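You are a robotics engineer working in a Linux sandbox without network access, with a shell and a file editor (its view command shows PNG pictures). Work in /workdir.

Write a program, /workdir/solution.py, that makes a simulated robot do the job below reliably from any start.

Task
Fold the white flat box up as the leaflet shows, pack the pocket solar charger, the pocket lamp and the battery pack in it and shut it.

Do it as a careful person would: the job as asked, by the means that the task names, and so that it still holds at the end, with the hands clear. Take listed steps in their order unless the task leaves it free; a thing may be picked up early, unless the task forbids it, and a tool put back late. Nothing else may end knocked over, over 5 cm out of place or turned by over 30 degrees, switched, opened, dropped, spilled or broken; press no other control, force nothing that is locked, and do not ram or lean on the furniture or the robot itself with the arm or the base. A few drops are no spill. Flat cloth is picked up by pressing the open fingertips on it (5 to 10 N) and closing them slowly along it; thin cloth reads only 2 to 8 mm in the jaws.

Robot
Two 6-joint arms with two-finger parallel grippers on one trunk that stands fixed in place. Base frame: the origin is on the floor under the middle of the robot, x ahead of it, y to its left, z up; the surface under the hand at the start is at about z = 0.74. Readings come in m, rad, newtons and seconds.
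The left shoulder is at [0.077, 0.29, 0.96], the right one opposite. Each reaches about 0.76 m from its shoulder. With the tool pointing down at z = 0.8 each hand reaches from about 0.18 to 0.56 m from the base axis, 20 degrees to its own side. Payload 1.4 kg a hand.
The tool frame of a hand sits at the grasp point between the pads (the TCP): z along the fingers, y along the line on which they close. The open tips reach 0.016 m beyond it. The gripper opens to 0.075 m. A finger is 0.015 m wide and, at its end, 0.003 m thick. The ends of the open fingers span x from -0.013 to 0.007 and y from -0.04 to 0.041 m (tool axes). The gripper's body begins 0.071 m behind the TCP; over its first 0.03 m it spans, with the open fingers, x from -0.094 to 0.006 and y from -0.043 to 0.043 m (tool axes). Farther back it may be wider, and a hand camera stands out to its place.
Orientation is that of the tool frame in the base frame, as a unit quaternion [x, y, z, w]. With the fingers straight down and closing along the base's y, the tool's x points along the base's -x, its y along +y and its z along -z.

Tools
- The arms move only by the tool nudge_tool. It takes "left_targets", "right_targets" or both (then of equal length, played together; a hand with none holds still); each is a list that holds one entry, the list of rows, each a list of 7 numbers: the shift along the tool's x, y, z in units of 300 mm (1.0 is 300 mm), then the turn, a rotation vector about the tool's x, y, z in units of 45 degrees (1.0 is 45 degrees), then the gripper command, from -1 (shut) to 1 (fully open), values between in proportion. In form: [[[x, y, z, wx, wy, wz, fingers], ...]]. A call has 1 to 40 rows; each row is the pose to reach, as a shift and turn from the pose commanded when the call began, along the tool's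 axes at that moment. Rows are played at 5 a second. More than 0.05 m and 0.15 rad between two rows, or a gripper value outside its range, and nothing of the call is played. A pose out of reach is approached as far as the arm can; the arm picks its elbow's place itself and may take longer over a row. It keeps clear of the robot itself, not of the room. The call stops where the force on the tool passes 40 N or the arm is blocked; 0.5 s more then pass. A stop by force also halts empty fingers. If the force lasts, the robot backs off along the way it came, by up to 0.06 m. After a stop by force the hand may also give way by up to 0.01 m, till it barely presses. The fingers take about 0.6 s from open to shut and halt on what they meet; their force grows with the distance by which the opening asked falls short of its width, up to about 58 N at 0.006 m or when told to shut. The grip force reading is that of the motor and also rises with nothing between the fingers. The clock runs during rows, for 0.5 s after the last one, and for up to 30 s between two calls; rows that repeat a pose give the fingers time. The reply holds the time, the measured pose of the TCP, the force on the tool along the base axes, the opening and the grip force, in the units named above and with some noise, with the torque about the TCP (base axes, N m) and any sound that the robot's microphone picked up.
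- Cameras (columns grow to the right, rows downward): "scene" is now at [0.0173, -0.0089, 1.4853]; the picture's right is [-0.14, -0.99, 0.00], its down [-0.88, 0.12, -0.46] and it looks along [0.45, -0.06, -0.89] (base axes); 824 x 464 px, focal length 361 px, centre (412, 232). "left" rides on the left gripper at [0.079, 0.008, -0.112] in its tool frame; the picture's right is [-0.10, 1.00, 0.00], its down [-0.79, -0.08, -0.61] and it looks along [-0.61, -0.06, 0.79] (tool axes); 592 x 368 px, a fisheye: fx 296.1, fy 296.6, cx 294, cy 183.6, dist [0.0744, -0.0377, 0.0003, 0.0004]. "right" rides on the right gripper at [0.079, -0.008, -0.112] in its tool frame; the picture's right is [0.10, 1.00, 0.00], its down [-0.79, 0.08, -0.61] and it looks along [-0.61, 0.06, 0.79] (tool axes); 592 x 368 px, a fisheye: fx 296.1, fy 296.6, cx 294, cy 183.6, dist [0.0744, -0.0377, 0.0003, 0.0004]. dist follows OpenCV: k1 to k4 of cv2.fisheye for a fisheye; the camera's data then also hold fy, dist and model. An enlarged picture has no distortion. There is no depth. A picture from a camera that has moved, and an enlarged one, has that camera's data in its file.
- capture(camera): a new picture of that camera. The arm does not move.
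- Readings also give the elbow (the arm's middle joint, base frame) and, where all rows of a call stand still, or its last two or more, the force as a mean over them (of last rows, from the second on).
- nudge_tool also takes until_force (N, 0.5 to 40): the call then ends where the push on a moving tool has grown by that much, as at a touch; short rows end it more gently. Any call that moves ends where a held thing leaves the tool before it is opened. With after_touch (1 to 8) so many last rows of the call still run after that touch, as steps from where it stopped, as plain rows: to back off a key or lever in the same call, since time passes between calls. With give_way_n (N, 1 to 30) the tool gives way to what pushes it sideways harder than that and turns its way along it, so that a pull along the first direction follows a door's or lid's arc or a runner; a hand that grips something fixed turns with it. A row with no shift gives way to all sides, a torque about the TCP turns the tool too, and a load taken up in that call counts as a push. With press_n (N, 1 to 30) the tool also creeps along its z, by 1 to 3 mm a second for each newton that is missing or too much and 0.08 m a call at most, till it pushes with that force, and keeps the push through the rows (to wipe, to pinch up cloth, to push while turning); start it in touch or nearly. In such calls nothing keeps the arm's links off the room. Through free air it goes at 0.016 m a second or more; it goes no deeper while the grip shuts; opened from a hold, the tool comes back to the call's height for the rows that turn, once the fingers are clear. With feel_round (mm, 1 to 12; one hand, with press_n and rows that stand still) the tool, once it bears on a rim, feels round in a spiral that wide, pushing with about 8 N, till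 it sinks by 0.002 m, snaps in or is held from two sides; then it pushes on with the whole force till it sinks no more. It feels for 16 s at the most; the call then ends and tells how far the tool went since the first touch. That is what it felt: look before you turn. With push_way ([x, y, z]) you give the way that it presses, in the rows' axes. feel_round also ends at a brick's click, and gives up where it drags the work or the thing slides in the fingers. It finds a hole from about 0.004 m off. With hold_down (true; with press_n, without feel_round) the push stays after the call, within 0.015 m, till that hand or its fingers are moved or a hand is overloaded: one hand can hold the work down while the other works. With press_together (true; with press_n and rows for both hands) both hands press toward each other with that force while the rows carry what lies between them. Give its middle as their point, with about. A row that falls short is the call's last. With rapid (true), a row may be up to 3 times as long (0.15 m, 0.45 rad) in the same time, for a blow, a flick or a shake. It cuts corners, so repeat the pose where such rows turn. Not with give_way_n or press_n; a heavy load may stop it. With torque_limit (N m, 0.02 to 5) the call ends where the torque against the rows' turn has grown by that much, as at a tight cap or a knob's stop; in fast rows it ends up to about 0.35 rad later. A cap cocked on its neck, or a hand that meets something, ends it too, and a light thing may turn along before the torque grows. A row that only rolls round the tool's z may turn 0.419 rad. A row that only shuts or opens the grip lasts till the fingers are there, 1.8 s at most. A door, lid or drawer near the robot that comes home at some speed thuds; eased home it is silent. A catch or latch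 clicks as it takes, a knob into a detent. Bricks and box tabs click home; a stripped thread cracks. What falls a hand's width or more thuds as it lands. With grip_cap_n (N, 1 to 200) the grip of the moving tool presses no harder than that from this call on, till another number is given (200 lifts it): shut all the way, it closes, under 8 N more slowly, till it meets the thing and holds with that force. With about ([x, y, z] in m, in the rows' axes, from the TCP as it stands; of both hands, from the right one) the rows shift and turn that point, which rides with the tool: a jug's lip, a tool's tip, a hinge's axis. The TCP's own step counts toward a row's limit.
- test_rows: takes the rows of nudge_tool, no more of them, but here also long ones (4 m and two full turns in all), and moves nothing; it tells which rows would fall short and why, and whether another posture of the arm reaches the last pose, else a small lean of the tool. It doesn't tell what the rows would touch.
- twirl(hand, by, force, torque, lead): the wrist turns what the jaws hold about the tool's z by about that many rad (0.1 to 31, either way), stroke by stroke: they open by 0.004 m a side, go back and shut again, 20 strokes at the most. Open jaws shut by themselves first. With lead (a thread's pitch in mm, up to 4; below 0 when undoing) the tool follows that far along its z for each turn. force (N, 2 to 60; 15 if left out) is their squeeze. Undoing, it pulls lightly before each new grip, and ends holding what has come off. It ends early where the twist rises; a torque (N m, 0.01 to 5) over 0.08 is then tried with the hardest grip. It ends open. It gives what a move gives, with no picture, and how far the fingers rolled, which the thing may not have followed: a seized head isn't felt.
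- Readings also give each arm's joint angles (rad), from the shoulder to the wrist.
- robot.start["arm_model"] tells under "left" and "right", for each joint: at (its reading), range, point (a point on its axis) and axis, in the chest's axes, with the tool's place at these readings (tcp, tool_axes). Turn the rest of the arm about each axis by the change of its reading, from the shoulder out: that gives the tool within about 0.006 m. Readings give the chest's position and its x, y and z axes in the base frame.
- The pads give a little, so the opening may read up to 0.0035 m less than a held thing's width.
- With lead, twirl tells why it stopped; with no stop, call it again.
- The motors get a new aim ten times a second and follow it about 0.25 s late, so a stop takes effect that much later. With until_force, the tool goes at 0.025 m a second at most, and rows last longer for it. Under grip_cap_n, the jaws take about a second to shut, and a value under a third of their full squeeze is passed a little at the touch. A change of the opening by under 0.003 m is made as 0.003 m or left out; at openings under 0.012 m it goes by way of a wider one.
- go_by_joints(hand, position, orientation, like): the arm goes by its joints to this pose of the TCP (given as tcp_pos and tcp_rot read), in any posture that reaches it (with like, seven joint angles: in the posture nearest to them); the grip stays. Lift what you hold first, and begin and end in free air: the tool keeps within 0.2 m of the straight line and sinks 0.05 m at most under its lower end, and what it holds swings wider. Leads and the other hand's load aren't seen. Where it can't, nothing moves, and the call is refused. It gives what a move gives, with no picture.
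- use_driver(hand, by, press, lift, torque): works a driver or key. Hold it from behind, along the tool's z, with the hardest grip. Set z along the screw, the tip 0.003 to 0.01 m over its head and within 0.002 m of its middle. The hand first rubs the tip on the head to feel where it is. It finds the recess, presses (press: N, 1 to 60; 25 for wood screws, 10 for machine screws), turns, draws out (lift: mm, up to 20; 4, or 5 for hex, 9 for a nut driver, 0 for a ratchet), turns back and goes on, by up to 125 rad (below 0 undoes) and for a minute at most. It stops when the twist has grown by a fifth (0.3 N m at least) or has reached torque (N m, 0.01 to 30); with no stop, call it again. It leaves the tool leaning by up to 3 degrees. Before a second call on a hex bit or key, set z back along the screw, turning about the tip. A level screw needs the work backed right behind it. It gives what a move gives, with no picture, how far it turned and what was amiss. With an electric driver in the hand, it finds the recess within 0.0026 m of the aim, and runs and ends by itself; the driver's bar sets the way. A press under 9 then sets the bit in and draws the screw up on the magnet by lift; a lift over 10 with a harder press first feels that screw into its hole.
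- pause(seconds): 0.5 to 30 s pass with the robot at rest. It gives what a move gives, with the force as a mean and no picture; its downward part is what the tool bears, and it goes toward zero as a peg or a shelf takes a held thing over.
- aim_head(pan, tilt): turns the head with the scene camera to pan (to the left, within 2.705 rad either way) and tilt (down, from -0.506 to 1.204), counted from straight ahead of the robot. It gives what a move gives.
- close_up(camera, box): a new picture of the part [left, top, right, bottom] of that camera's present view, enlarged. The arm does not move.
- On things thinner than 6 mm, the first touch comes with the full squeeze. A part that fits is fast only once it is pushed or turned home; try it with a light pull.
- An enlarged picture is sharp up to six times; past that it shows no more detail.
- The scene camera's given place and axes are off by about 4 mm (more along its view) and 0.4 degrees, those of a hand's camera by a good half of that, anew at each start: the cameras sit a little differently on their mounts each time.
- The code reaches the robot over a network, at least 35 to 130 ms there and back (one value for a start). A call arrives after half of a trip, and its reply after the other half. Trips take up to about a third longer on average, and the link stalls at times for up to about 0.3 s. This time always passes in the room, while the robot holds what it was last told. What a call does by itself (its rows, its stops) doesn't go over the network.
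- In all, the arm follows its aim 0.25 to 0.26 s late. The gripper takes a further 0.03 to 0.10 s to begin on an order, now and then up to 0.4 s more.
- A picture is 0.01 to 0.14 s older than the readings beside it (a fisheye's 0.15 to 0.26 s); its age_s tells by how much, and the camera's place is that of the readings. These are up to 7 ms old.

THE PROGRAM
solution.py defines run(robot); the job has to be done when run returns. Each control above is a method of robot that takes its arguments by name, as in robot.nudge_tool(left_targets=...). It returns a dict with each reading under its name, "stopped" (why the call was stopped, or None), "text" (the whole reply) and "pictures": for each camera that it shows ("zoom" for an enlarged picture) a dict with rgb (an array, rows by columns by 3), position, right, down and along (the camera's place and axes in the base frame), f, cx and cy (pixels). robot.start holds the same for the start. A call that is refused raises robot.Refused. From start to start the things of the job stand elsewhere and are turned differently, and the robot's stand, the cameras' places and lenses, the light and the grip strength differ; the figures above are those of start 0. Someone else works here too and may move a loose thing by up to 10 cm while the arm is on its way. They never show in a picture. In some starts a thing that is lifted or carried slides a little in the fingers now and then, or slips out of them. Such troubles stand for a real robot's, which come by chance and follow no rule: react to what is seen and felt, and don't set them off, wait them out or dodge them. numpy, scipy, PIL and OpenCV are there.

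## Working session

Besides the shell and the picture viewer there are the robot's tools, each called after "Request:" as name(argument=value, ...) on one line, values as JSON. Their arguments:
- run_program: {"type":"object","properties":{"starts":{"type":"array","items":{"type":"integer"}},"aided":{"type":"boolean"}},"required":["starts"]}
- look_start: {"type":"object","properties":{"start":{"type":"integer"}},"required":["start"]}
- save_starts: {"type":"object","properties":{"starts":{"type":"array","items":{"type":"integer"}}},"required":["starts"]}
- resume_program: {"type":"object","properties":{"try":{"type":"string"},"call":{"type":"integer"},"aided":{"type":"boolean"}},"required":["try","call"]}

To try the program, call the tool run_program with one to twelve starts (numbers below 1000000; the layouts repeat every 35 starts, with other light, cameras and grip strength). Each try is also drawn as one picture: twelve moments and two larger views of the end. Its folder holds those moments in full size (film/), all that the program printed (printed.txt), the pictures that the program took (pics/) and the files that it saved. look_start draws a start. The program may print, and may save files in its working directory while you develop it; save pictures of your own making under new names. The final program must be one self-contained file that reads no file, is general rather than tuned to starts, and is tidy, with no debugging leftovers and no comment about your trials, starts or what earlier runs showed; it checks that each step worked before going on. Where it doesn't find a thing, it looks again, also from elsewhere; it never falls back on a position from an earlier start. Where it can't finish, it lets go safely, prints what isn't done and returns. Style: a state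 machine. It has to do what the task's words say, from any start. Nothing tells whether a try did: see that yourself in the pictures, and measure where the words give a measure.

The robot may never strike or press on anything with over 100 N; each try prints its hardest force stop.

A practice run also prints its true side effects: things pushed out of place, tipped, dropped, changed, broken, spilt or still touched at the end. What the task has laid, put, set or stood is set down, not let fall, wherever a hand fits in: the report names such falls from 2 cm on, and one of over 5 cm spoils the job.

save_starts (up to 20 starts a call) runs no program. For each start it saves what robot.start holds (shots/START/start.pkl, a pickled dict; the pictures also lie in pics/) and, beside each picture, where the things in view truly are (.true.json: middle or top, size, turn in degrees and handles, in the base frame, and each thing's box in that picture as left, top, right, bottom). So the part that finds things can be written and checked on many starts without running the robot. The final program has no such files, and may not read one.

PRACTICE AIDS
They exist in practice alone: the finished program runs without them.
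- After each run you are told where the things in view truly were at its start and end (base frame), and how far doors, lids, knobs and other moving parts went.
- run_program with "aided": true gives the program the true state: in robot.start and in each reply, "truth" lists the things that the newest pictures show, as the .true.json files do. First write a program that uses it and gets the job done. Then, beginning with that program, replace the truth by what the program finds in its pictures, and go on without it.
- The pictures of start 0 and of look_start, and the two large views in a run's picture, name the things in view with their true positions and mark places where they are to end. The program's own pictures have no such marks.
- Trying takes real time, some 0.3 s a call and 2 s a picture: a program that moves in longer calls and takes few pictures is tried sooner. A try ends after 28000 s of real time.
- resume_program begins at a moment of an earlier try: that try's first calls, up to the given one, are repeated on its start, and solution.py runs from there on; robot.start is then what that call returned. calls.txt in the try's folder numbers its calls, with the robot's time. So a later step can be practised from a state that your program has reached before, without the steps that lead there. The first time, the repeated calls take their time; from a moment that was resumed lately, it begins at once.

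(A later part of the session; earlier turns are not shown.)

Request:
resume_program(try="113_start106", call=70, aided=true)

```text
start 106: the program ran to its end; ended at 132 s after 16 calls; force stops 0; side effects: pk box back is still touched; picture: runs/114_start106/film.png
truly, at the start (base frame, m): white flat box middle [0.478, -0.026, 0.741], turned -96.0 degrees; pocket solar charger middle [0.323, 0.115, 0.748], turned -90.0 degrees; white flat box inside top [0.48, -0.026, 0.743], turned -96.0 degrees; pocket lamp middle [0.53, 0.168, 0.749], turned -122.0 degrees; battery pack middle [0.634, 0.125, 0.749], turned -158.0 degrees; white flat box right front ear middle [0.384, -0.135, 0.741], turned to -0.0 degrees (shut 90.0, open 0.0); white flat box inner wall middle [0.349, -0.011, 0.741], turned to -0.0 degrees (shut 90.0, open 0.0); white flat box wall top middle [0.374, -0.014, 0.741], turned to -0.0 degrees (shut 90.0, open 0.0); white flat box front wall middle [0.4, -0.017, 0.741], turned to -0.0 degrees (shut 90.0, open 0.0); white flat box right side middle [0.465, -0.144, 0.741], turned to 0.0 degrees (shut 90.0, open 0.0); white flat box left front ear middle [0.41, 0.102, 0.741], turned to -0.0 degrees (shut 90.0, open 0.0); white flat box right back ear middle [0.543, -0.153, 0.741], turned to 0.0 degrees (shut 90.0, open 0.0); white flat box back wall middle [0.557, -0.035, 0.741], turned to -0.0 degrees (shut 90.0, open 0.0); white flat box left side middle [0.492, 0.093, 0.741], turned to 0.0 degrees (shut 90.0, open 0.0); white flat box right lid wing middle [0.621, -0.151, 0.741], turned to 0.0 degrees (shut 90.0, open 0.0); white flat box left back ear middle [0.57, 0.084, 0.741], turned to 0.0 degrees (shut 90.0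, open 0.0)
truly, at the end (base frame, m): white flat box middle [0.479, -0.025, 0.741], turned -96.0 degrees; pocket solar charger middle [0.323, 0.115, 0.748], turned -90.0 degrees; white flat box inside top [0.48, -0.025, 0.743], turned -96.0 degrees; pocket lamp middle [0.53, 0.168, 0.749], turned -122.0 degrees; battery pack middle [0.634, 0.125, 0.749], turned -158.0 degrees; white flat box left back ear middle [0.57, 0.085, 0.742], turned to 0.1 degrees (shut 90.0, open 0.0); white flat box left side middle [0.492, 0.094, 0.742], turned to 0.1 degrees (shut 90.0, open 0.0); white flat box left lid wing middle [0.645, 0.066, 0.742], turned to 0.0 degrees (shut 90.0, open 0.0); white flat box back wall middle [0.557, -0.034, 0.741], turned to 0.0 degrees (shut 90.0, open 0.0); white flat box left front ear middle [0.411, 0.102, 0.742], turned to -0.0 degrees (shut 90.0, open 0.0); white flat box lid middle [0.631, -0.042, 0.742], turned to -0.0 degrees (shut 90.0, open 0.0); white flat box front wall middle [0.4, -0.016, 0.742], turned to 0.0 degrees (shut 90.0, open 0.0); white flat box lid flap middle [0.7, -0.049, 0.742], turned to -0.0 degrees (shut 90.0, open 0.0); white flat box wall top middle [0.374, -0.013, 0.742], turned to -0.0 degrees (shut 90.0, open 0.0); white flat box inner wall middle [0.349, -0.01, 0.742], turned to -0.0 degrees (shut 90.0, open 0.0); white flat box right back ear middle [0.544, -0.152, 0.742], turned to 0.0 degrees (shut 90.0, open 0.0)
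truly, parts that move: white flat box right front ear turns from 90 (shut) to 0 (open) degrees: -0 at the start, -0 to -0 on the way, -0 at the end; white flat box inner wall turns from 90 (shut) to 0 (open) degrees: -0 at the start, -0 to -0 on the way, -0 at the end; white flat box wall top turns from 90 (shut) to 0 (open) degrees: -0 at the start, -0 to -0 on the way, -0 at the end; white flat box front wall turns from 90 (shut) to 0 (open) degrees: -0 at the start, -0 to -0 on the way, 0 at the end; white flat box right side turns from 90 (shut) to 0 (open) degrees: 0 at the start, 0 to 0 on the way, 0 at the end; white flat box left front ear turns from 90 (shut) to 0 (open) degrees: -0 at the start, -0 to -0 on the way, -0 at the end; white flat box right back ear turns from 90 (shut) to 0 (open) degrees: 0 at the start, 0 to 0 on the way, 0 at the end; white flat box back wall turns from 90 (shut) to 0 (open) degrees: -0 at the start, -0 to -0 on the way, 0 at the end
 0 l(74.3 118.8 16.2) F(1 -1 -0) w51.6 b(-0 -0 0) 
 1 l(71.7 119.4 2.3) F(1 -1 -4) w51.6 b(-0 -0 0) 
 0 l(71.9 120.5 2.7) F(-2 2 -4) w51.9 b(-0 -0 0) 
 0 l(72.2 120.9 2.7) F(-3 3 -2) w51.9 b(-0 -0 0) 
 0 l(72.3 121.3 2.6) F(-2 2 -2) w51.9 b(-0 -0 0) 
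 0 l(72.5 121.9 2.6) F(-2 2 -2) w51.9 b(-0 -0 0) 
 0 l(72.5 122.6 2.0) F(-1 2 -2) w51.9 b(-0 -0 0) 
 0 l(72.4 129.4 2.6) F(1 -0 -1) w51.9 b(0 1 0) 
 0 l(72.5 130.6 2.5) F(-1 2 -2) w51.9 b(0 1 0) 
t131
```

```bash
cd /workdir; wc -l parts/*.py; cat parts/10_base.py
```

```text
  370 parts/10_base.py
   80 parts/15_box.py
  302 parts/20_skills.py
  111 parts/25_play.py
  202 parts/28_view.py
   74 parts/29_room.py
  294 parts/30_plan.py
  292 parts/40_see.py
  301 parts/50_job.py
 2026 total
"""Fold a flat mailer box, pack three things in it and shut it.

Lengths are in millimetres, angles in degrees and forces in newtons unless a name says otherwise. Places are in
the robot's base frame, with z counted from the table top. The box has its own frame: u runs from the middle of
its floor toward the lid, and v to the left of that.
"""
import copy
import functools
import itertools
import re
from collections import namedtuple

import cv2
import numpy as np
from scipy import ndimage, optimize, sparse
from scipy.sparse.csgraph import dijkstra
from scipy.spatial import KDTree
from scipy.spatial.transform import Rotation

TABLE = np.array([0, 0, 740.0])
HANDS = ("left", "right")
OTHER = {"left": "right", "right": "left"}


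class Trouble(Exception):
    """A step did not go as planned."""


# ---------------------------------------------------------------------------------------------------- geometry

def vec(*a):
    return np.array(a, float)


def unit(v):
    return np.asarray(v, float) / np.linalg.norm(v)


def turn(rotvec):
    return cv2.Rodrigues(np.asarray(rotvec, float))[0]


def turn_of(matrix):
    return Rotation.from_matrix(matrix).as_rotvec()


def rx(degrees):
    return turn([np.radians(degrees), 0, 0])


def ry(degrees):
    return turn([0, np.radians(degrees), 0])


def rz(degrees):
    return turn([0, 0, np.radians(degrees)])


def cosd(degrees):
    return np.cos(np.radians(degrees))


def sind(degrees):
    return np.sin(np.radians(degrees))


def wrap(degrees):
    return (degrees + 180) % 360 - 180


def up(height):
    return vec(0, 0, height)


MIRROR = np.diag([1.0, -1.0, 1.0])
TIP = up(16)


def tool(heading, tilt=0, lean=0):
    """A hand that points down with its camera toward heading, tipped that way by tilt and toward -y by lean."""
    return rx(lean) @ rz(heading) @ ry(tilt) @ rx(180)


Way = namedtuple("Way", "p R gap force", defaults=(None, None, None, (0, 0, 0)))
Way.__doc__ = "Fingertip place, hand orientation, opening and push. None keeps the former value."


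def follow(last, way):
    return Way(*(old if new is None else np.asarray(new, float) for old, new in zip(last, way)))


class Frame:
    """A place on the table with a heading. With side = 1 its y axis is mirrored."""

    def __init__(self, x, y, yaw, side=-1):
        self.pose = vec(x, y, yaw)
        self.origin = vec(x, y, 0)
        self.flip = MIRROR if side > 0 else np.eye(3)
        self.axes = rz(yaw) @ self.flip

    def outer(self, p):
        return self.origin + np.asarray(p, float) @ self.axes.T

    def inner(self, p):
        return (p - self.origin) @ self.axes

    def ways(self, ways):
        return [Way(None if w.p is None else self.outer(w.p), None if w.R is None else self.axes @ w.R @ self.flip,
                    w.gap, self.axes @ vec(*w.force)) for w in ways]


def spins(poses):
    """The rotation matrices of many poses (x, y, yaw)."""
    return Rotation.from_rotvec(np.radians(poses[:, 2:]) * up(1)).as_matrix()


def placed(poses, points):
    """The points of a frame, for many poses of that frame."""
    return np.asarray(points, float) @ spins(poses).transpose(0, 2, 1) + (poses * (1, 1, 0))[:, None]


# ---------------------------------------------------------------------------------------------------- the arms

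class Arm:
    """One arm: its kinematics, the errors of its readings, what it was last told and what it last read."""

    JOINTS = [0, 1, 3, 4, 5, 6]
    STIFFNESS = vec(80, 80, 80, 10, 10, 10) * 1000
    FRICTION = vec(3.5, 5, 3, 3.5, 4, 3.5) / 1000

    def __init__(self, name, start):
        model = start["arm_model"][name]
        chest = np.array(start["chest position"]) * 1000 - TABLE
        self.name, self.side = name, 1 if name == "left" else -1
        self.home = np.array(model["at"])[self.JOINTS]
        self.points = np.array(model["point"])[self.JOINTS] * 1000 + chest
        self.axes = np.array([unit(a) for a in np.array(model["axis"])[self.JOINTS]])
        self.limits = np.array(model["range"])[self.JOINTS]
        self.tcp = np.array(model["tcp"]) * 1000 + chest
        u, _, v = np.linalg.svd(np.array(model["tool_axes"]).T)
        self.tool = u @ v
        self.errors = np.zeros(18)
        self.read(start)
        self.gap, self.parked = self.width, False
        self.restart()

    def read(self, reply):
        self.read_p = np.array(reply[self.name + "_tcp_pos"]) * 1000 - TABLE
        self.read_R = Rotation.from_quat(reply[self.name + "_tcp_rot"]).as_matrix()
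        self.read_q = np.array(reply[self.name + "_joint angles"])[self.JOINTS]
        self.push = -np.array(reply[self.name + "_ft_force"])
        self.width = reply[self.name + "_grip_width"] * 1000

    def restart(self):
        """Take the measured pose as the commanded one, as the robot does after a stop."""
        self.told = (self.read_p, self.read_R)
        self.q = self.joints()
        self.heading = np.zeros(6)
        self.aim = Way(*self.true_tip(self.q), self.gap, np.zeros(3))

    def anchor(self):
        """Commands are relative and drift: in free air, take up what the readings differ from the plan."""
        p, R = self.chain(self.q)[:2]
        self.told = (self.told[0] + 0.8 * (self.read_p - p), turn(0.8 * turn_of(self.read_R @ R.T)) @ self.told[1])

    def chain(self, q):
        R, t, points, axes = np.eye(3), np.zeros(3), [], []
        for point, axis, angle in zip(self.points, self.axes, q - self.home):
            points.append(R @ point + t)
            axes.append(R @ axis)
            step = turn(axis * angle)
            t, R = t + R @ (point - step @ point), R @ step
        return R @ self.tcp + t, R @ self.tool, np.array(points), np.array(axes)

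    def inverse(self, p, R, q, offset=0):
        for _ in range(40):
            at, facing, points, axes = self.chain(q + offset)
            miss = np.r_[p - at, 200 * turn_of(R @ facing.T)]
            if np.linalg.norm(miss) < 0.02:
                break
            J = np.r_[np.cross(axes, at - points).T, 200 * axes.T]
            step = np.linalg.solve(J.T @ J + 10 * np.eye(6), J.T @ miss)
            q = np.clip(q + step * min(1, 0.4 / abs(step).max()), *self.limits.T)
        return q, np.linalg.norm(miss)

    def joints(self):
        return self.inverse(self.read_p, self.read_R, self.read_q)[0]

    def true_tip(self, q, errors=None):
        """Errors: six joint offsets, shift and turn of the arm's foot, shift and turn of its camera."""
        e = self.errors if errors is None else errors
        p, R = self.chain(q + e[:6])[:2]
        mount, foot = turn(e[9:12]), self.points[0]
        return foot + e[6:9] + mount @ (p + R @ TIP - foot), mount @ R

    def tip(self):
        return self.true_tip(self.joints())

    def solve(self, p, R, q):
        e = self.errors
        mount, foot = turn(e[9:12]), self.points[0]
        return self.inverse(foot + mount.T @ (p - R @ TIP - e[6:9] - foot), mount.T @ R, q, e[:6])

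    def plan(self, ways, step):
        """Commands that lead the fingertip through the ways, allowing for the joints' softness and friction."""
        commands, last, q, heading = [], self.aim, self.q, self.heading
        for way in ways:
            way = follow(last, way)
            spin = turn_of(last.R.T @ way.R)
            n = int(np.ceil(max(np.linalg.norm(way.p - last.p) / step, np.linalg.norm(spin) / 0.135,
                                np.linalg.norm(way.force - last.force) / 5, 1) - 1e-9))
            for share in np.arange(1, n + 1) / n:
                p, force = last.p + share * (way.p - last.p), last.force + share * (way.force - last.force)
                before = q
                q, miss = self.solve(p, last.R @ turn(spin * share), q)
                if miss > (6 if share == 1 else 30):
                    raise Trouble("the %s hand cannot reach %s" % (self.name, p.round()))
                heading = np.clip(heading + (q - before) / self.FRICTION, -1, 1)
                at, R, points, axes = self.chain(q)
                lead = np.cross(axes, at + R @ TIP - points) @ force / self.STIFFNESS + heading * self.FRICTION
                commands.append((*self.chain(np.clip(q + lead, *self.limits.T))[:2], float(way.gap)))
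            last = way
        return commands, (last, q, heading)

    def rows(self, commands):
        p, R = self.told
        return [[*map(float, R.T @ (q - p) / 300), *map(float, turn_of(R.T @ S) / (np.pi / 4)),
                 float(np.clip(gap / 37.5 - 1, -1, 1))] for q, S, gap in commands]

    def posture(self, p, R):
        """For many fingertip poses: the joints, the degrees left to their nearest limit, and the arm's corners."""
        upper, fore, foot = 264, 252.3, self.points[0] + self.errors[6:9]
        wrist = p - R @ vec(44, 0, 182.3)
        swing = np.arctan2(wrist[..., 1] - foot[1], wrist[..., 0] - foot[0])
        out = np.stack([np.cos(swing), np.sin(swing), 0 * swing], -1)
        across = np.cross(up(1), out)
        pitch = np.arctan2((R[..., 2] * out).sum(-1), R[..., 2, 2]) % (2 * np.pi)
        link = out * np.sin(pitch)[..., None] + up(1) * np.cos(pitch)[..., None]
        pivot = np.cross(across, link)
        knuckle, shoulder = wrist - 74 * link, foot + 20 * out + up(40.9)
        span = knuckle - shoulder
        bend = np.arccos(np.clip(((span ** 2).sum(-1) - upper ** 2 - fore ** 2) / (2 * upper * fore), -1, 1))
        lift = (np.arctan2((span * out).sum(-1), span[..., 2])
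                - np.arctan2(fore * np.sin(bend), upper + fore * np.cos(bend)))
        yaw = np.arccos(np.clip(-self.side * (R[..., 2] * across).sum(-1), -1, 1))
        roll = self.side * np.arctan2((R[..., 1] * pivot).sum(-1), (R[..., 0] * pivot).sum(-1))
        q = np.stack([-self.side * swing, lift, bend + 0.2405, pitch - lift - bend - 0.2405, yaw, roll], -1)
        q = q - self.errors[:6]
        room = np.minimum(np.minimum(q - self.limits[:, 0], self.limits[:, 1] - q).min(-1),
                          np.minimum((bend - 0.35) / 2, lift + 0.45))
        elbow = shoulder + upper * (out * np.sin(lift)[..., None] + up(1) * np.cos(lift)[..., None])
        return q, np.degrees(room), (shoulder, elbow, knuckle, wrist, pivot)

    RADII = vec(9, 9, 15, 15, 3, 3, 3, 3, 38, 38, 33, 17, 10, 34, 34, 42, 36, 40, 45, 60, 50, 50, 55)
    FINGERS, HAND, BELOW_ELBOW = 4, 13, 17

    @staticmethod
    def hand(p, R, gap):
        """The middles of the balls that stand for the hand."""
        balls = vec((-3, gap / 2, -6), (-3, -gap / 2, -6), (-10, gap / 2, -32), (-10, -gap / 2, -32),
                    *itertools.product((3, -91), (-40, 40), (-90,)),
                    (-25, 0, -85), (-70, 0, -85), (-44, 0, -130), (85, 0, -136), (30, 0, -136))
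        return p[..., None, :] + balls @ np.swapaxes(R, -1, -2)

    def balls(self, p, R, gap, corners):
        """The middles of the balls that stand for the hand and the arm."""
        shoulder, elbow, knuckle, wrist, pivot = corners
        arm = [wrist + 10 * pivot, wrist - 45 * pivot] + [knuckle + k * (elbow - knuckle) for k in (0, .25, .5, .75)]
        arm += [elbow + k * (shoulder - elbow) for k in (0, .3, .6, .9)]
        return np.concatenate([self.hand(p, R, gap), np.stack(arm, -2)], -2)

    def figure(self):
        """The balls as the arm stands now."""
        p, R = self.tip()
        return self.balls(p, R, self.width, self.posture(p, R)[2])

    def rest(self):
        """A pose beside the table's middle, out of the head camera's view of it."""
        return Way(self.points[0] * (1, 1, 0) + vec(190, 165 * self.side, 190), tool(180 + 40 * self.side), 60)

    def aside(self):
        """A pose that leaves the table's end in view too."""
        return Way(self.points[0] * (1, 1, 0) + vec(50, 270 * self.side, 270), tool(180 + 80 * self.side, 25), 60)


def apart(a, b):
    """The room between two arms, given by their balls."""
    distance = np.linalg.norm(a[..., :, None, :] - b[..., None, :, :], axis=-1)
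    return (distance - Arm.RADII - Arm.RADII[:, None]).min((-1, -2))


def between(a, b, share):
    return a[0] + share * (b[0] - a[0]), a[1] @ turn(share * turn_of(a[1].T @ b[1])), b[2]


def strides(a, b, longest):
    angle = np.linalg.norm(turn_of(a[1].T @ b[1]))
    return int(np.ceil(max(np.linalg.norm(b[0] - a[0]) / longest, angle * 330 / longest, 1)))


class Body:
    """Both arms behind one interface."""

    def __init__(self, robot):
        self.robot = robot
        self.arms = {h: Arm(h, robot.start) for h in HANDS}
        self.clicks = 0

    def call(self, name, **arguments):
        try:
            reply = getattr(self.robot, name)(**arguments)
        except self.robot.Refused as refusal:
            raise Trouble("%s was refused: %s" % (name, refusal))
        if "left_tcp_pos" in reply:
            for arm in self.arms.values():
                arm.read(reply)
        self.clicks += sum(line.count("click") for line in reply["text"].split("\n") if "heard" in line)
        return reply

    def figures(self):
        return [arm.figure() for arm in self.arms.values()]

    def wait(self, seconds):
        self.call("pause", seconds=seconds)

    def settle(self, hands):
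        for _ in range(2):
            for h in hands:
                self.arms[h].anchor()
            self.move({h: [Way()] for h in hands})

    def move(self, ways, step=45):
        """Lead the fingertips through their ways together. A hand without ways keeps its pose and its push."""
        plans = {h: self.arms[h].plan(w, step) for h, w in ways.items() if w}
        count = max(len(commands) for commands, _ in plans.values())
        standing = {h: (*arm.told, arm.gap) for h, arm in self.arms.items()}
        todo = {h: plans[h][0] + plans[h][0][-1:] * (count - len(plans[h][0])) for h in plans}
        stops = 0
        while count:
            rows, origin = {h: [] for h in todo}, []
            last = {h: self.arms[h].told for h in todo}
            for i in range(count):
                n = min(max(strides(last[h], todo[h][i], 9 if stops and not i else 49) for h in todo), 40)
                far = max(np.linalg.norm(turn_of(self.arms[h].told[1].T @ todo[h][i][1])) for h in todo)
                if origin and (len(origin) + n > 40 or far > 2.9):
                    break
                for h in todo:
                    rows[h] += [between(last[h], todo[h][i], k / n) for k in range(1, n + 1)]
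                    last[h] = todo[h][i]
                origin += [i] * n
            reply = self.call("nudge_tool", **{h + "_targets": [self.arms[h].rows(rows[h])] for h in rows})
            done = origin[-1] + 1
            for h in rows:
                self.arms[h].told, self.arms[h].gap = last[h][:2], last[h][2]
            short = max(map(float, re.findall(r"short by (\d+\.\d+) m", reply["text"])), default=0)
            if reply["stopped"] or short > 0.012:
                why = reply["stopped"] or "a pose was out of reach"
                stops += 0.15 if "left the tool" in why else 1 if "force on the tool" in why else 2
                if stops >= 2:
                    for arm in self.arms.values():
                        arm.restart()
                    raise Trouble(why)
                row = re.search(r"row (\d+)", why)
                done = origin[min(int(row.group(1)), len(origin)) - 1] if row else done - 1
                for h, arm in self.arms.items():
                    arm.told = (arm.read_p, arm.read_R)
                    todo.setdefault(h, [standing[h]] * count)
            todo, count = {h: commands[done:] for h, commands in todo.items()}, count - done
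        for h, (_, state) in plans.items():
            self.arms[h].aim, self.arms[h].q, self.arms[h].heading = state
```

```bash
cd /workdir; cat parts/15_box.py parts/20_skills.py
```

```text
# ---------------------------------------------------------------------------------------------------- the box

Panel = namedtuple("Panel", "parent pivot axis outline")
SIDES = {-1: "right", 1: "left"}


def both_halves(half):
    return half + [(u, -v) for u, v in half[::-1]]


def make_panels():
    """The blank as it lies flat. Each panel turns up about its crease, and parents come before their children."""
    panels = {
        "floor": Panel(None, (0, 0), (0, 0), both_halves([(-56.5, 96.5), (56.5, 96.5)])),
        "front wall": Panel("floor", (-56.5, 0), (0, 1), both_halves([(-101.5, 97.8), (-61.5, 97.8), (-56.5, 96.5)])),
        "wall top": Panel("front wall", (-101.5, 0), (0, 1), both_halves([(-108.4, 93.2), (-101.5, 93.2)])),
        "inner wall": Panel("wall top", (-108.4, 0), (0, 1), both_halves(
            [(-150.3, 35.5), (-153.3, 37.8), (-153.3, 68.6), (-150.3, 71), (-150.3, 90.5), (-108.4, 93.2)])),
        "back wall": Panel("floor", (56.5, 0), (0, -1), both_halves([(56.5, 96.1), (101.5, 96.1)])),
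        "lid": Panel("back wall", (101.5, 0), (0, -1), both_halves([(101.5, 92), (204.6, 92)])),
        "flap": Panel("lid", (204.6, 0), (0, -1), both_halves([(204.6, 87), (241.5, 75.2)]))}
    for side, name in SIDES.items():
        def half(*outline):
            return [(u, side * v) for u, v in outline[::side]]

        wall = name + " side"
        panels[wall] = Panel("floor", (0, side * 96.5), (side, 0),
                             half((-53.5, 96.5), (-53.5, 141.5), (53.5, 141.5), (53.5, 96.5)))
        panels[name + " front ear"] = Panel(wall, (-53.2, 0), (0, 1), half(
            (-53.2, 100.2), (-110.8, 100.2), (-110.8, 129.5), (-91.5, 139.5), (-53.2, 139.5)))
        panels[name + " back ear"] = Panel(wall, (53.2, 0), (0, -1), half(
            (53.2, 139.5), (85.5, 139.5), (105, 129.5), (105, 100.2), (53.2, 100.2)))
        panels[name + " wing"] = Panel("lid", (0, side * 92), (side, 0), half(
            (108, 92), (109.5, 99), (113.8, 106), (122.5, 114.2), (133.2, 121.1), (148.2, 128.7), (183, 128.7), (197.5, 92)))
    return panels


PANELS = make_panels()
FLAT = dict.fromkeys(PANELS, 0.0)
SLOTS = [[(u, side * v) for u, v in ((-51.5, 34.8), (-46.8, 34.8), (-46.8, 71.4), (-51.5, 71.4))] for side in SIDES]
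THICKNESS = 3.0


def hinges(angles):
    """For each panel, the turn and the shift that take it from the flat blank to its folded place."""
    moves = {None: (np.eye(3), np.zeros(3))}
    for name, panel in PANELS.items():
        R, t = moves[panel.parent]
        step, pivot = turn(np.radians(angles[name]) * vec(*panel.axis, 0)), vec(*panel.pivot, THICKNESS / 2)
        moves[name] = R @ step, t + R @ (pivot - step @ pivot)
    return moves


def outlines(angles, height=THICKNESS / 2):
    """The corners of each panel in the box's frame. Height 0 is the card's outer face."""
    moves = hinges(angles)
    return {name: np.insert(np.array(panel.outline, float), 2, height, 1) @ moves[name][0].T + moves[name][1]
            for name, panel in PANELS.items()}


def footprint(angles):
    """Points all along the panels' outlines."""
    points = np.concatenate([np.linspace(a, b, int(np.linalg.norm(b - a) / 30) + 2)
                             for outline in outlines(angles).values() for a, b in zip(outline, np.roll(outline, -1, 0))])
    return points[np.unique(np.round(points / 12), axis=0, return_index=True)[1]]


Item = namedtuple("Item", "size colour strength slot")
ITEMS = {"solar charger": Item((70, 48, 16), (0, 1, 0), 0.07, -51),
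         "lamp": Item((70, 34, 18), (1, 1, 0), 0.45, 5),
         "battery pack": Item((69, 38, 19), (0, 0, 1), 0.3, 56)}


def block(size, margin=0):
    """Points around the foot and the top of a thing that lies on the table."""
    u, v = size[0] / 2 + margin, size[1] / 2 + margin
    outline = both_halves([(-u, 1), (-u, v - 3), (3 - u, v), (-u / 3, v), (u / 3, v), (u - 3, v), (u, v - 3), (u, 1)])
    return np.array([(*p, z) for p in outline for z in (2, size[2] - 1)])


# ---------------------------------------------------------------------------------------------------- the skills
# A skill is a list of beats in the frame of the box. One hand works and the other may hold.

class Beat:
    """Ways for the working and the holding hand, played together, and what follows them.

    step: the longest stride. settle: the hands are in free air and correct their place. wait: seconds for a crease
    to take its set. jaws: the least and the most that the moved hand's jaws must read. leave: that hand goes to rest.
    until_click: left out once both tabs have been heard.
    """

    def __init__(self, work=(), hold=(), step=45, settle=False, wait=0, jaws=None, leave=False, until_click=False):
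        self.ways = ([Way(*w) for w in work], [Way(*w) for w in hold])
        self.step, self.settle, self.wait, self.jaws, self.leave = step, settle, wait, jaws, leave
        self.until_click = until_click

    def but(self, work, hold):
        return Beat(work, hold, self.step, self.settle, self.wait, self.jaws, self.leave, self.until_click)


def within(frame, beats):
    return [b.but(*map(frame.ways, b.ways)) for b in beats]


def on_side(side, beats):
    """Skills are written for the box's right side (-1) and mirrored for its left (1)."""
    return within(Frame(0, 0, 0, side), beats)


def by_holder(beats):
    return [b.but(*b.ways[::-1]) for b in beats]


def still(rows, gap=None, force=(0, 0, 0)):
    return [(None, None, gap, force)] * rows


def drop(R, gap):
    """How far the lowest corner of the fingers lies under their middle."""
    return -min(R[2] @ (x, y, 0) for x in (-13, 7) for y in (-gap / 2 - 3, gap / 2 + 3))


def set_of(bent):
    """The angle that a crease springs back to."""
    return 0.62 * (bent - 12)


CARD, DOUBLE_WALL, EAR = (1.0, 4.5), (8.1, 12.5), (36.8, 41)
LIGHTLY = 7.4


class Grip(namedtuple("Grip", "take carry let")):
    """The beats that take hold of something, the pose that carries it, and the beats that let it go."""

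    def slant(self):
        return round(np.degrees(np.arccos(min(-self.carry.R[2, 2], 1))))


def grip_on_side(side, grip):
    return Grip(on_side(side, grip.take), Frame(0, 0, 0, side).ways([grip.carry])[0], on_side(side, grip.let))


def ear_grip(R):
    """One fingertip slides over the flat back wall until it drops into the slit, then the jaws take the ear."""
    def finger(v, z):
        return vec(74, v - 27.3, z) + low

    low, p = up(drop(R, 0)), vec(74, -119.8, drop(R, 0))
    take = [Beat([(finger(-92, 90), rx(-2) @ R, 52), (finger(-92, 14),)], settle=True),
            Beat([(finger(-92, 4),), (finger(-92, 3), None, None, up(-3))], step=4),
            Beat([(finger(-106, 1), None, None, (0, -1.5, -3))] * 2, step=1.5),
            Beat([(p - (0, 7, 0), R, 46, up(-7)), (p - (0, 4, 0), R, 41, up(-7))] + still(3, 35.5, up(-7)), jaws=EAR)]
    return Grip(take, Way(p + up(1), R, 35.5, up(-1)), [Beat([(p, None, 42), (), (), (p + up(90),)])])


def wall_grip(u, v, R, jaws):
    """A pinch on an upright wall of the tray."""
    p, shut = vec(u, v, 27), LIGHTLY * (jaws == DOUBLE_WALL)
    take = [Beat([(p + up(70), R, 36), (p + up(32),)], settle=True), Beat([(p,)] + still(4, shut), step=16, jaws=jaws)]
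    return Grip(take, Way(p + up(1.5), R, shut), [Beat([(p,), ()] + still(3, 36) + [(p + up(70),)])])


def ear_grips(sides):
    return [grip_on_side(side, ear_grip(tool(heading, tilt)))
            for side in sides for heading in (0, 180) for tilt in (8, 25)]


def side_grips(sides):
    return [grip_on_side(side, wall_grip(0, -97, tool(heading, tilt), CARD))
            for side in sides for heading in (0, 180) for tilt in (5, 28)]


def front_grips():
    return [wall_grip(-53, v, tool(heading, tilt), DOUBLE_WALL)
            for v in (-60, 60) for heading in (-90, 90) for tilt in (5, 28)]


def pinch_fold(start, top, heading, tilt):
    """Bend a pinched panel, whose crease is the x axis and which lies toward -y when flat, and let it go."""
    def at(angle, gap=0, push=2):
        return (0, -16 * cosd(angle), 1.5 + 16 * sind(angle)), tool(heading, tilt, 90 - angle), gap, up(-push)

    def arc(a, b):
        return np.linspace(a, b, int(abs(b - a) / 15) + 2)[1:]

    rest = set_of(top) + 2
    return [Beat([at(a) for a in arc(start, top)], wait=2.5),
            Beat([at(a, 0, 1) for a in arc(top, rest)] + [at(rest, 0, 0), at(rest, 30, 0), ()]
                 + [((0, -60 * cosd(rest), 60 * sind(rest)),), ((0, -60 * cosd(rest), 100),)])]


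def fold_side(heading, tilt, holder, prise):
    """Prise a side up by its back ear and then, with the floor held down, push it far enough over to stand."""
    floor, crease, R = vec(-30, 55, 3), vec(0, -96.5, 1.5), tool(heading, tilt, 35)
    grip, low = ear_grip(tool(heading, tilt)), 5 + drop(R, 0)

    def rolled(a, gap=grip.carry.gap, back=0):
        return crease + rx(-a) @ (grip.carry.p - crease + up(back - 1)), rx(-a) @ grip.carry.R, gap, up(-1)

    def pushed(a, push):
        n = vec(0, sind(a), cosd(a))
        return crease + 33 * vec(0, -cosd(a), sind(a)) - 4.5 * n, R, 0, push * n

    holder = ry(tilt * cosd(heading)) @ rx(-22) @ tool(holder)
    beats = [Beat((), [(floor + (0, 30, 95), holder, 0), (floor + up(12),)], settle=True),
             Beat((), [(floor,), (floor, None, 0, (0, -2, -12))], step=4)]
    if prise:
        beats = (grip.take + [Beat([rolled(a) for a in (0, 13, 26, 39, 52)], wait=1.5), Beat([rolled(36), rolled(22)])]
                 + beats + [Beat([rolled(22, 42)] * 3 + [rolled(22, 42, 55)])])
    return beats + [
        Beat([((0, -160, 85), tool(heading, tilt, 15), 0), ((0, -160, low), R)], settle=True),
        Beat([((0, -131, low),)] + [pushed(a, 3) for a in range(30, 140, 15)] + [pushed(150, p) for p in (7, 11, 14)],
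             step=12, wait=4.5),
        Beat([pushed(a, 0) for a in (145, 120, 90)] + [((0, -125, 40),), ((0, -125, 95), tool(heading, tilt, 15))],
             [(floor,), (floor,), (floor + (0, 30, 95),)], step=25)]


def fold_ears(grip, angles, tilt):
    """With the other side held, take each ear by its faces and turn it round its crease. End -1 is the front."""
    beats = by_holder(grip.take + [Beat([(*grip.carry[:3], up(-5))])])
    for end, start in angles.items():
        def at(a, gap, z=27):
            along = vec(end * cosd(a), sind(a), 0)
            return vec(end * 53.2, -97, z) + 36 * along, tool(90 + end * (90 + a), tilt), gap

        beats += [Beat([at(start, 40, 90), at(start, 40, 58)], settle=True),
                  Beat([at(start, 40)] + still(4, 0), step=16, jaws=CARD),
                  Beat([at(a, 0) for a in np.linspace(start, 152, 14)[1:]], wait=4),
                  Beat([at(a, 0) for a in (136, 120, 105, 90)] + [at(90, 24)] * 3 + [at(90, 24, 90)])]
    return beats + by_holder(grip.let)


def roll_front(state, grip, tilt, press):
    """Raise the front wall, roll its top and the inner wall over the ears and squeeze the tabs up to their slots."""
    def hand(lean):
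        return ry(-lean) @ tool(-90, tilt)

    def raised(a, r=78):
        n = vec(sind(a), 0, cosd(a))
        return vec(-56.5 - r * cosd(a), 0, 1.5 + r * sind(a)) - 4 * n, hand(30), 0, 3 * n

    def far_finger(p, lean, force, gap=44):
        return vec(*p) - (gap / 2 + 1.5) * vec(cosd(lean), 0, sind(lean)), hand(lean), gap, force

    def rolled(a, lean, push, gap=44):
        n = vec(cosd(a), 0, -sind(a))
        return far_finger(vec(-55 + 32 * sind(a), 0, 48 + 32 * cosd(a)) - 3 * n, lean, push * n - (3 * (a > 60), 0, 0), gap)

    def seat(gap):
        return [Beat([((-53, 0, low + 7), None, 15)] + still(3, gap, up(2)), until_click=True),
                Beat([((-53, 0, low - 4), None, gap, up(-12))] * 3, until_click=True)]

    floor, holder = vec(9, 0, 3) + 12 * unit(press[:, 0] * (1, 1, 0)), ry(30) @ press
    graze, low = 3 + drop(hand(35), 0), 7 + drop(hand(0), 0)
    begin = [Beat([((-180, -15, 100), hand(35), 0), ((-178, -15, 20),)], settle=True)]
    roll = [Beat([raised(15, 80)] + [raised(a) for a in (30, 45, 60, 75, 88)], step=14),
            Beat([rolled(-10, 30, 3, gap) for gap in (10, 20, 32, 44)]),
            Beat([rolled(*x) for x in ((10, 28, 4.5), (30, 26, 5.5), (50, 24, 6), (70, 22, 6), (90, 20, 6), (90, 20, 6))],
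                 step=6)]
    if state == "flat":
        begin = by_holder(grip.take) + [begin[0].but(begin[0].ways[0], [Way(grip.carry.p + up(38))]),
                                        Beat([((-170, -15, graze),), ((-138, -10, graze),)], step=10),
                                        Beat((), [grip.carry], step=10)] + by_holder(grip.let)
    elif state == "sprung":
        begin = [Beat([far_finger((-62, 0, z), 20, up(0)) for z in (120, 76)], settle=True)]
        roll = [Beat([far_finger((-60, 0, 54), 20, up(-3)), far_finger((-42, 0, 52), 20, (2, 0, -4.5))]
                     + [rolled(90, 20, 6)] * 2, step=6)]
    return begin + within(Frame(5 * (state == "flat"), 0, 0), [
        Beat((), [(floor + (15, 0, 85), holder, 0), (floor + up(10),)], settle=state != "flat"),
        Beat((), [(floor,), (floor, None, 0, (-4, 0, -20))], step=4),
        *roll,
        Beat([far_finger((-22, 0, 35), 15, (-3, 0, -6))] * 2 + [far_finger((-21, 0, 20), 8, (-1, 0, -6))] * 2
             + [far_finger((-18, 0, low), 2, up(-3))] * 2, step=6),
        Beat([((-50, 0, low), hand(0), 44, up(-3))], step=6),
        Beat([way for gap in (34, 26, 20, 15) for way in still(2, gap, up(-3))]),
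        *[beat for gap in (10.5, 9.5, 6, 10, 9.2, 0, 10.4, 9.6, 8.8) for beat in seat(gap)],
        Beat([((-53, 0, low), None, 30)] * 3 + [((-53, 0, 100),)], [(floor,), (floor + (20, 0, 90),)])])


def fold_edge(grip, crease, top, heading, tilt):
    """One hand lifts the tray, so that the other gets a wing or the flap between its jaws and can bend it."""
    R = tool(heading, tilt, 42)
    low = 4.5 + drop(R, 54)
    beats = [Beat([((0, -62, 95), tool(heading, tilt, 20), 54), ((0, -58, low), R)], settle=True),
             Beat([((0, -12, low),)], step=12),
             Beat([(None, None, gap) for gap in (40, 28, 16, 0, 0)], jaws=(1, 16)),
             Beat([((0, -16 * sind(42), 1.5 + 16 * cosd(42)),)], step=8)]
    reach, slide, close, lower = within(crease, beats)
    return (by_holder(grip.take)
            + [reach.but(reach.ways[0], [(grip.carry.p + up(27),)]), slide, close,
               lower.but(lower.ways[0], [(grip.carry.p - up(2),)]), Beat((), grip.let[0].ways[0], leave=True)]
            + within(crease, pinch_fold(48, top, heading, tilt)))


def on_lid(a, r, v, depth):
    """A point r from the lid's crease and depth under the lid, with the back wall up and the lid bent by a."""
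    return vec(56.5, v, 46.5) + r * vec(-sind(a), 0, cosd(a)) + depth * into_lid(a)


def into_lid(a):
    return vec(-cosd(a), 0, -sind(a))


def down_lid(a):
    return vec(sind(a), 0, -cosd(a))


def astride(a, v, push, squeeze=0, bear=0, gap=62, roll=18):
    """One finger on the lid at v, the other down beside its right wing. Bearing on the crease keeps the tray put."""
    R = turn(np.radians(roll) * down_lid(a)) @ tool(0, 55 - 0.6 * a)
    return on_lid(a, 68, v, -3) + R[:, 1] * gap / 2, R, gap, push * into_lid(a) + bear * down_lid(a) + (0, squeeze, 0)


def shut_lid(state, flap, tilt, front_tilt, plate_lean):
    """Raise the back wall and the lid, squeeze the wings in between the sides, tuck the flap in and press."""
    back_crease, front = vec(56.5, 0, 1.5), ry(-48) @ tool(-90, front_tilt)
    wall, holder = vec(-15, 96.5, 35), tool(180, 54)

    def behind(lean):
        return ry(lean) @ tool(-90, tilt)

    def by_flap(a, gap, out=0):
        p = vec(148.1, 0, 0) + (17 + out) * vec(cosd(flap), 0, sind(flap))
        return back_crease + ry(-a) @ p, behind(90 - flap - a), gap, ry(-a) @ up(1.5 * (a > 0))

    def under_lid(a):
        n = vec(-sind(a), 0, cosd(a))
        return back_crease + (110 * cosd(a), -50, 110 * sind(a)) - 5 * n, behind(40), 0, 1.5 * n

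    def plate(a, v, squeeze=0):
        R = turn(-np.radians(np.interp(v, (95, 118), (14, 2))) * down_lid(a)) @ tool(180, plate_lean)
        return on_lid(a, 64, v, 16), R, 0, squeeze * ((0, -1, 0) + 0.5 * down_lid(a))

    def tuck(a, bend, push, r=24, clear=3):
        out = a + 90 + bend
        n = vec(-sind(out), 0, cosd(out))
        return on_lid(a, 103, 25, 0) + r * vec(cosd(out), 0, sind(out)) - clear * n, front, 0, push * n

    away = -holder[:, 2]
    over_wall = [(wall + 30 * away + up(50), holder, 30), (wall + 30 * away,)]
    hold_wall = Beat((), [(wall,)] + still(4, 0) + still(2, 0, up(-9)), step=12, jaws=CARD)
    behind_lid = (on_lid(12, 66, -50, -3), behind(40), 0, 2 * into_lid(12))
    if state == "open":
        beats = [
            Beat([(by_flap(0, 36, 45)[0] + up(40), behind(90 - flap), 36), by_flap(0, 36, 34)], over_wall, settle=True),
            hold_wall,
            Beat([by_flap(0, 36)] + [by_flap(0, 0)] * 4, jaws=CARD),
            Beat([by_flap(a, 0) for a in (12, 24, 36, 50)], step=30, wait=1.5),
            Beat([by_flap(36, 0), by_flap(26, 0)] + [by_flap(26, 36)] * 3 + [by_flap(26, 36, 45)]
                 + [((250, -50, 140), behind(30), 0), ((250, -50, 14), behind(40)), ((180, -50, 14),)], step=35),
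            Beat([under_lid(a) for a in (15, 30, 45, 60, 75, 90)] + [behind_lid], step=20)]
    elif state == "half raised":
        beats = [Beat([((250, -50, 140), behind(30), 0), ((250, -50, 14), behind(40))], over_wall, settle=True), hold_wall,
                 Beat([((180, -50, 14),)] + [under_lid(a) for a in (15, 30, 45, 60, 75, 90)] + [behind_lid], step=20)]
    else:
        beats = [Beat([((120, -50, 200), behind(40), 0), ((120, -50, 105),)], over_wall, settle=True), hold_wall,
                 Beat([behind_lid], step=20)]
    beats += [
        Beat([astride(24, -52, 2, gap=gap, roll=-6) for gap in (0, 20, 40, 62)], step=20),
        Beat([astride(30, -52, 2.5, 0, 1)], wait=3),
        Beat([astride(26, -52, 1.5, 0, 1)],
             [(wall,)] + still(3, 24) + [(wall + 30 * away,), ((-50, 118, 76), plate(26, 118)[1])]),
        Beat((), [((-50, 124, 80), None, 0)] * 2),
        Beat((), [plate(26, 120)], step=20, settle=True),
        Beat([astride(26, -40, 1.5, 2, 1)] + [astride(28, -30, 2, 4.2, 2)] * 2,
             [plate(26, 107, 2)] + [plate(28, 96, 4.2)] * 2, step=6),
        *[Beat([astride(a, -29, 3, 5, 2)], [plate(a, 95, 5)], step=4) for a in (36, 45, 54, 62)],
        Beat([astride(62, -40, 3.5), astride(62, -52, 3.5)], [plate(62, 107), plate(62, 118)], step=10),
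        Beat((), [((-55, 120, 110),), ((-110, 25, 110), front), tuck(59, 72, 0, clear=20)])]
    if state == "wings in":
        p, R, gap, _ = astride(48, -52, 0)
        beats = [Beat([(p + up(60), R, gap), (p + up(12),)], [((-110, 25, 130), front, 0)], settle=True),
                 Beat([astride(55, -52, 2), astride(62, -52, 3.5)], step=8), Beat((), [tuck(59, 65, 0, clear=20)])]
    return beats + [
        Beat([astride(61, -52, 4, 0, -1)], [tuck(59, *x) for x in ((80, 0), (95, 1.5), (110, 2.5), (118, 3), (118, 3))],
             step=4),
        *[Beat([astride(a, -52, 5.5, 0, -2)], [tuck(a - 2, 115, 3, r)], step=4) for a, r in ((68, 24), (73, 24), (79, 20))],
        Beat((), [((-80, 25, 64),), ((-100, 25, 120),)], leave=True),
        Beat([astride(85, -52, 5), astride(90, -52, 8), astride(90, -52, 10)], step=6, wait=1),
        Beat([astride(90, -52, 0), ((0, -85, 120),)], step=20)]
```

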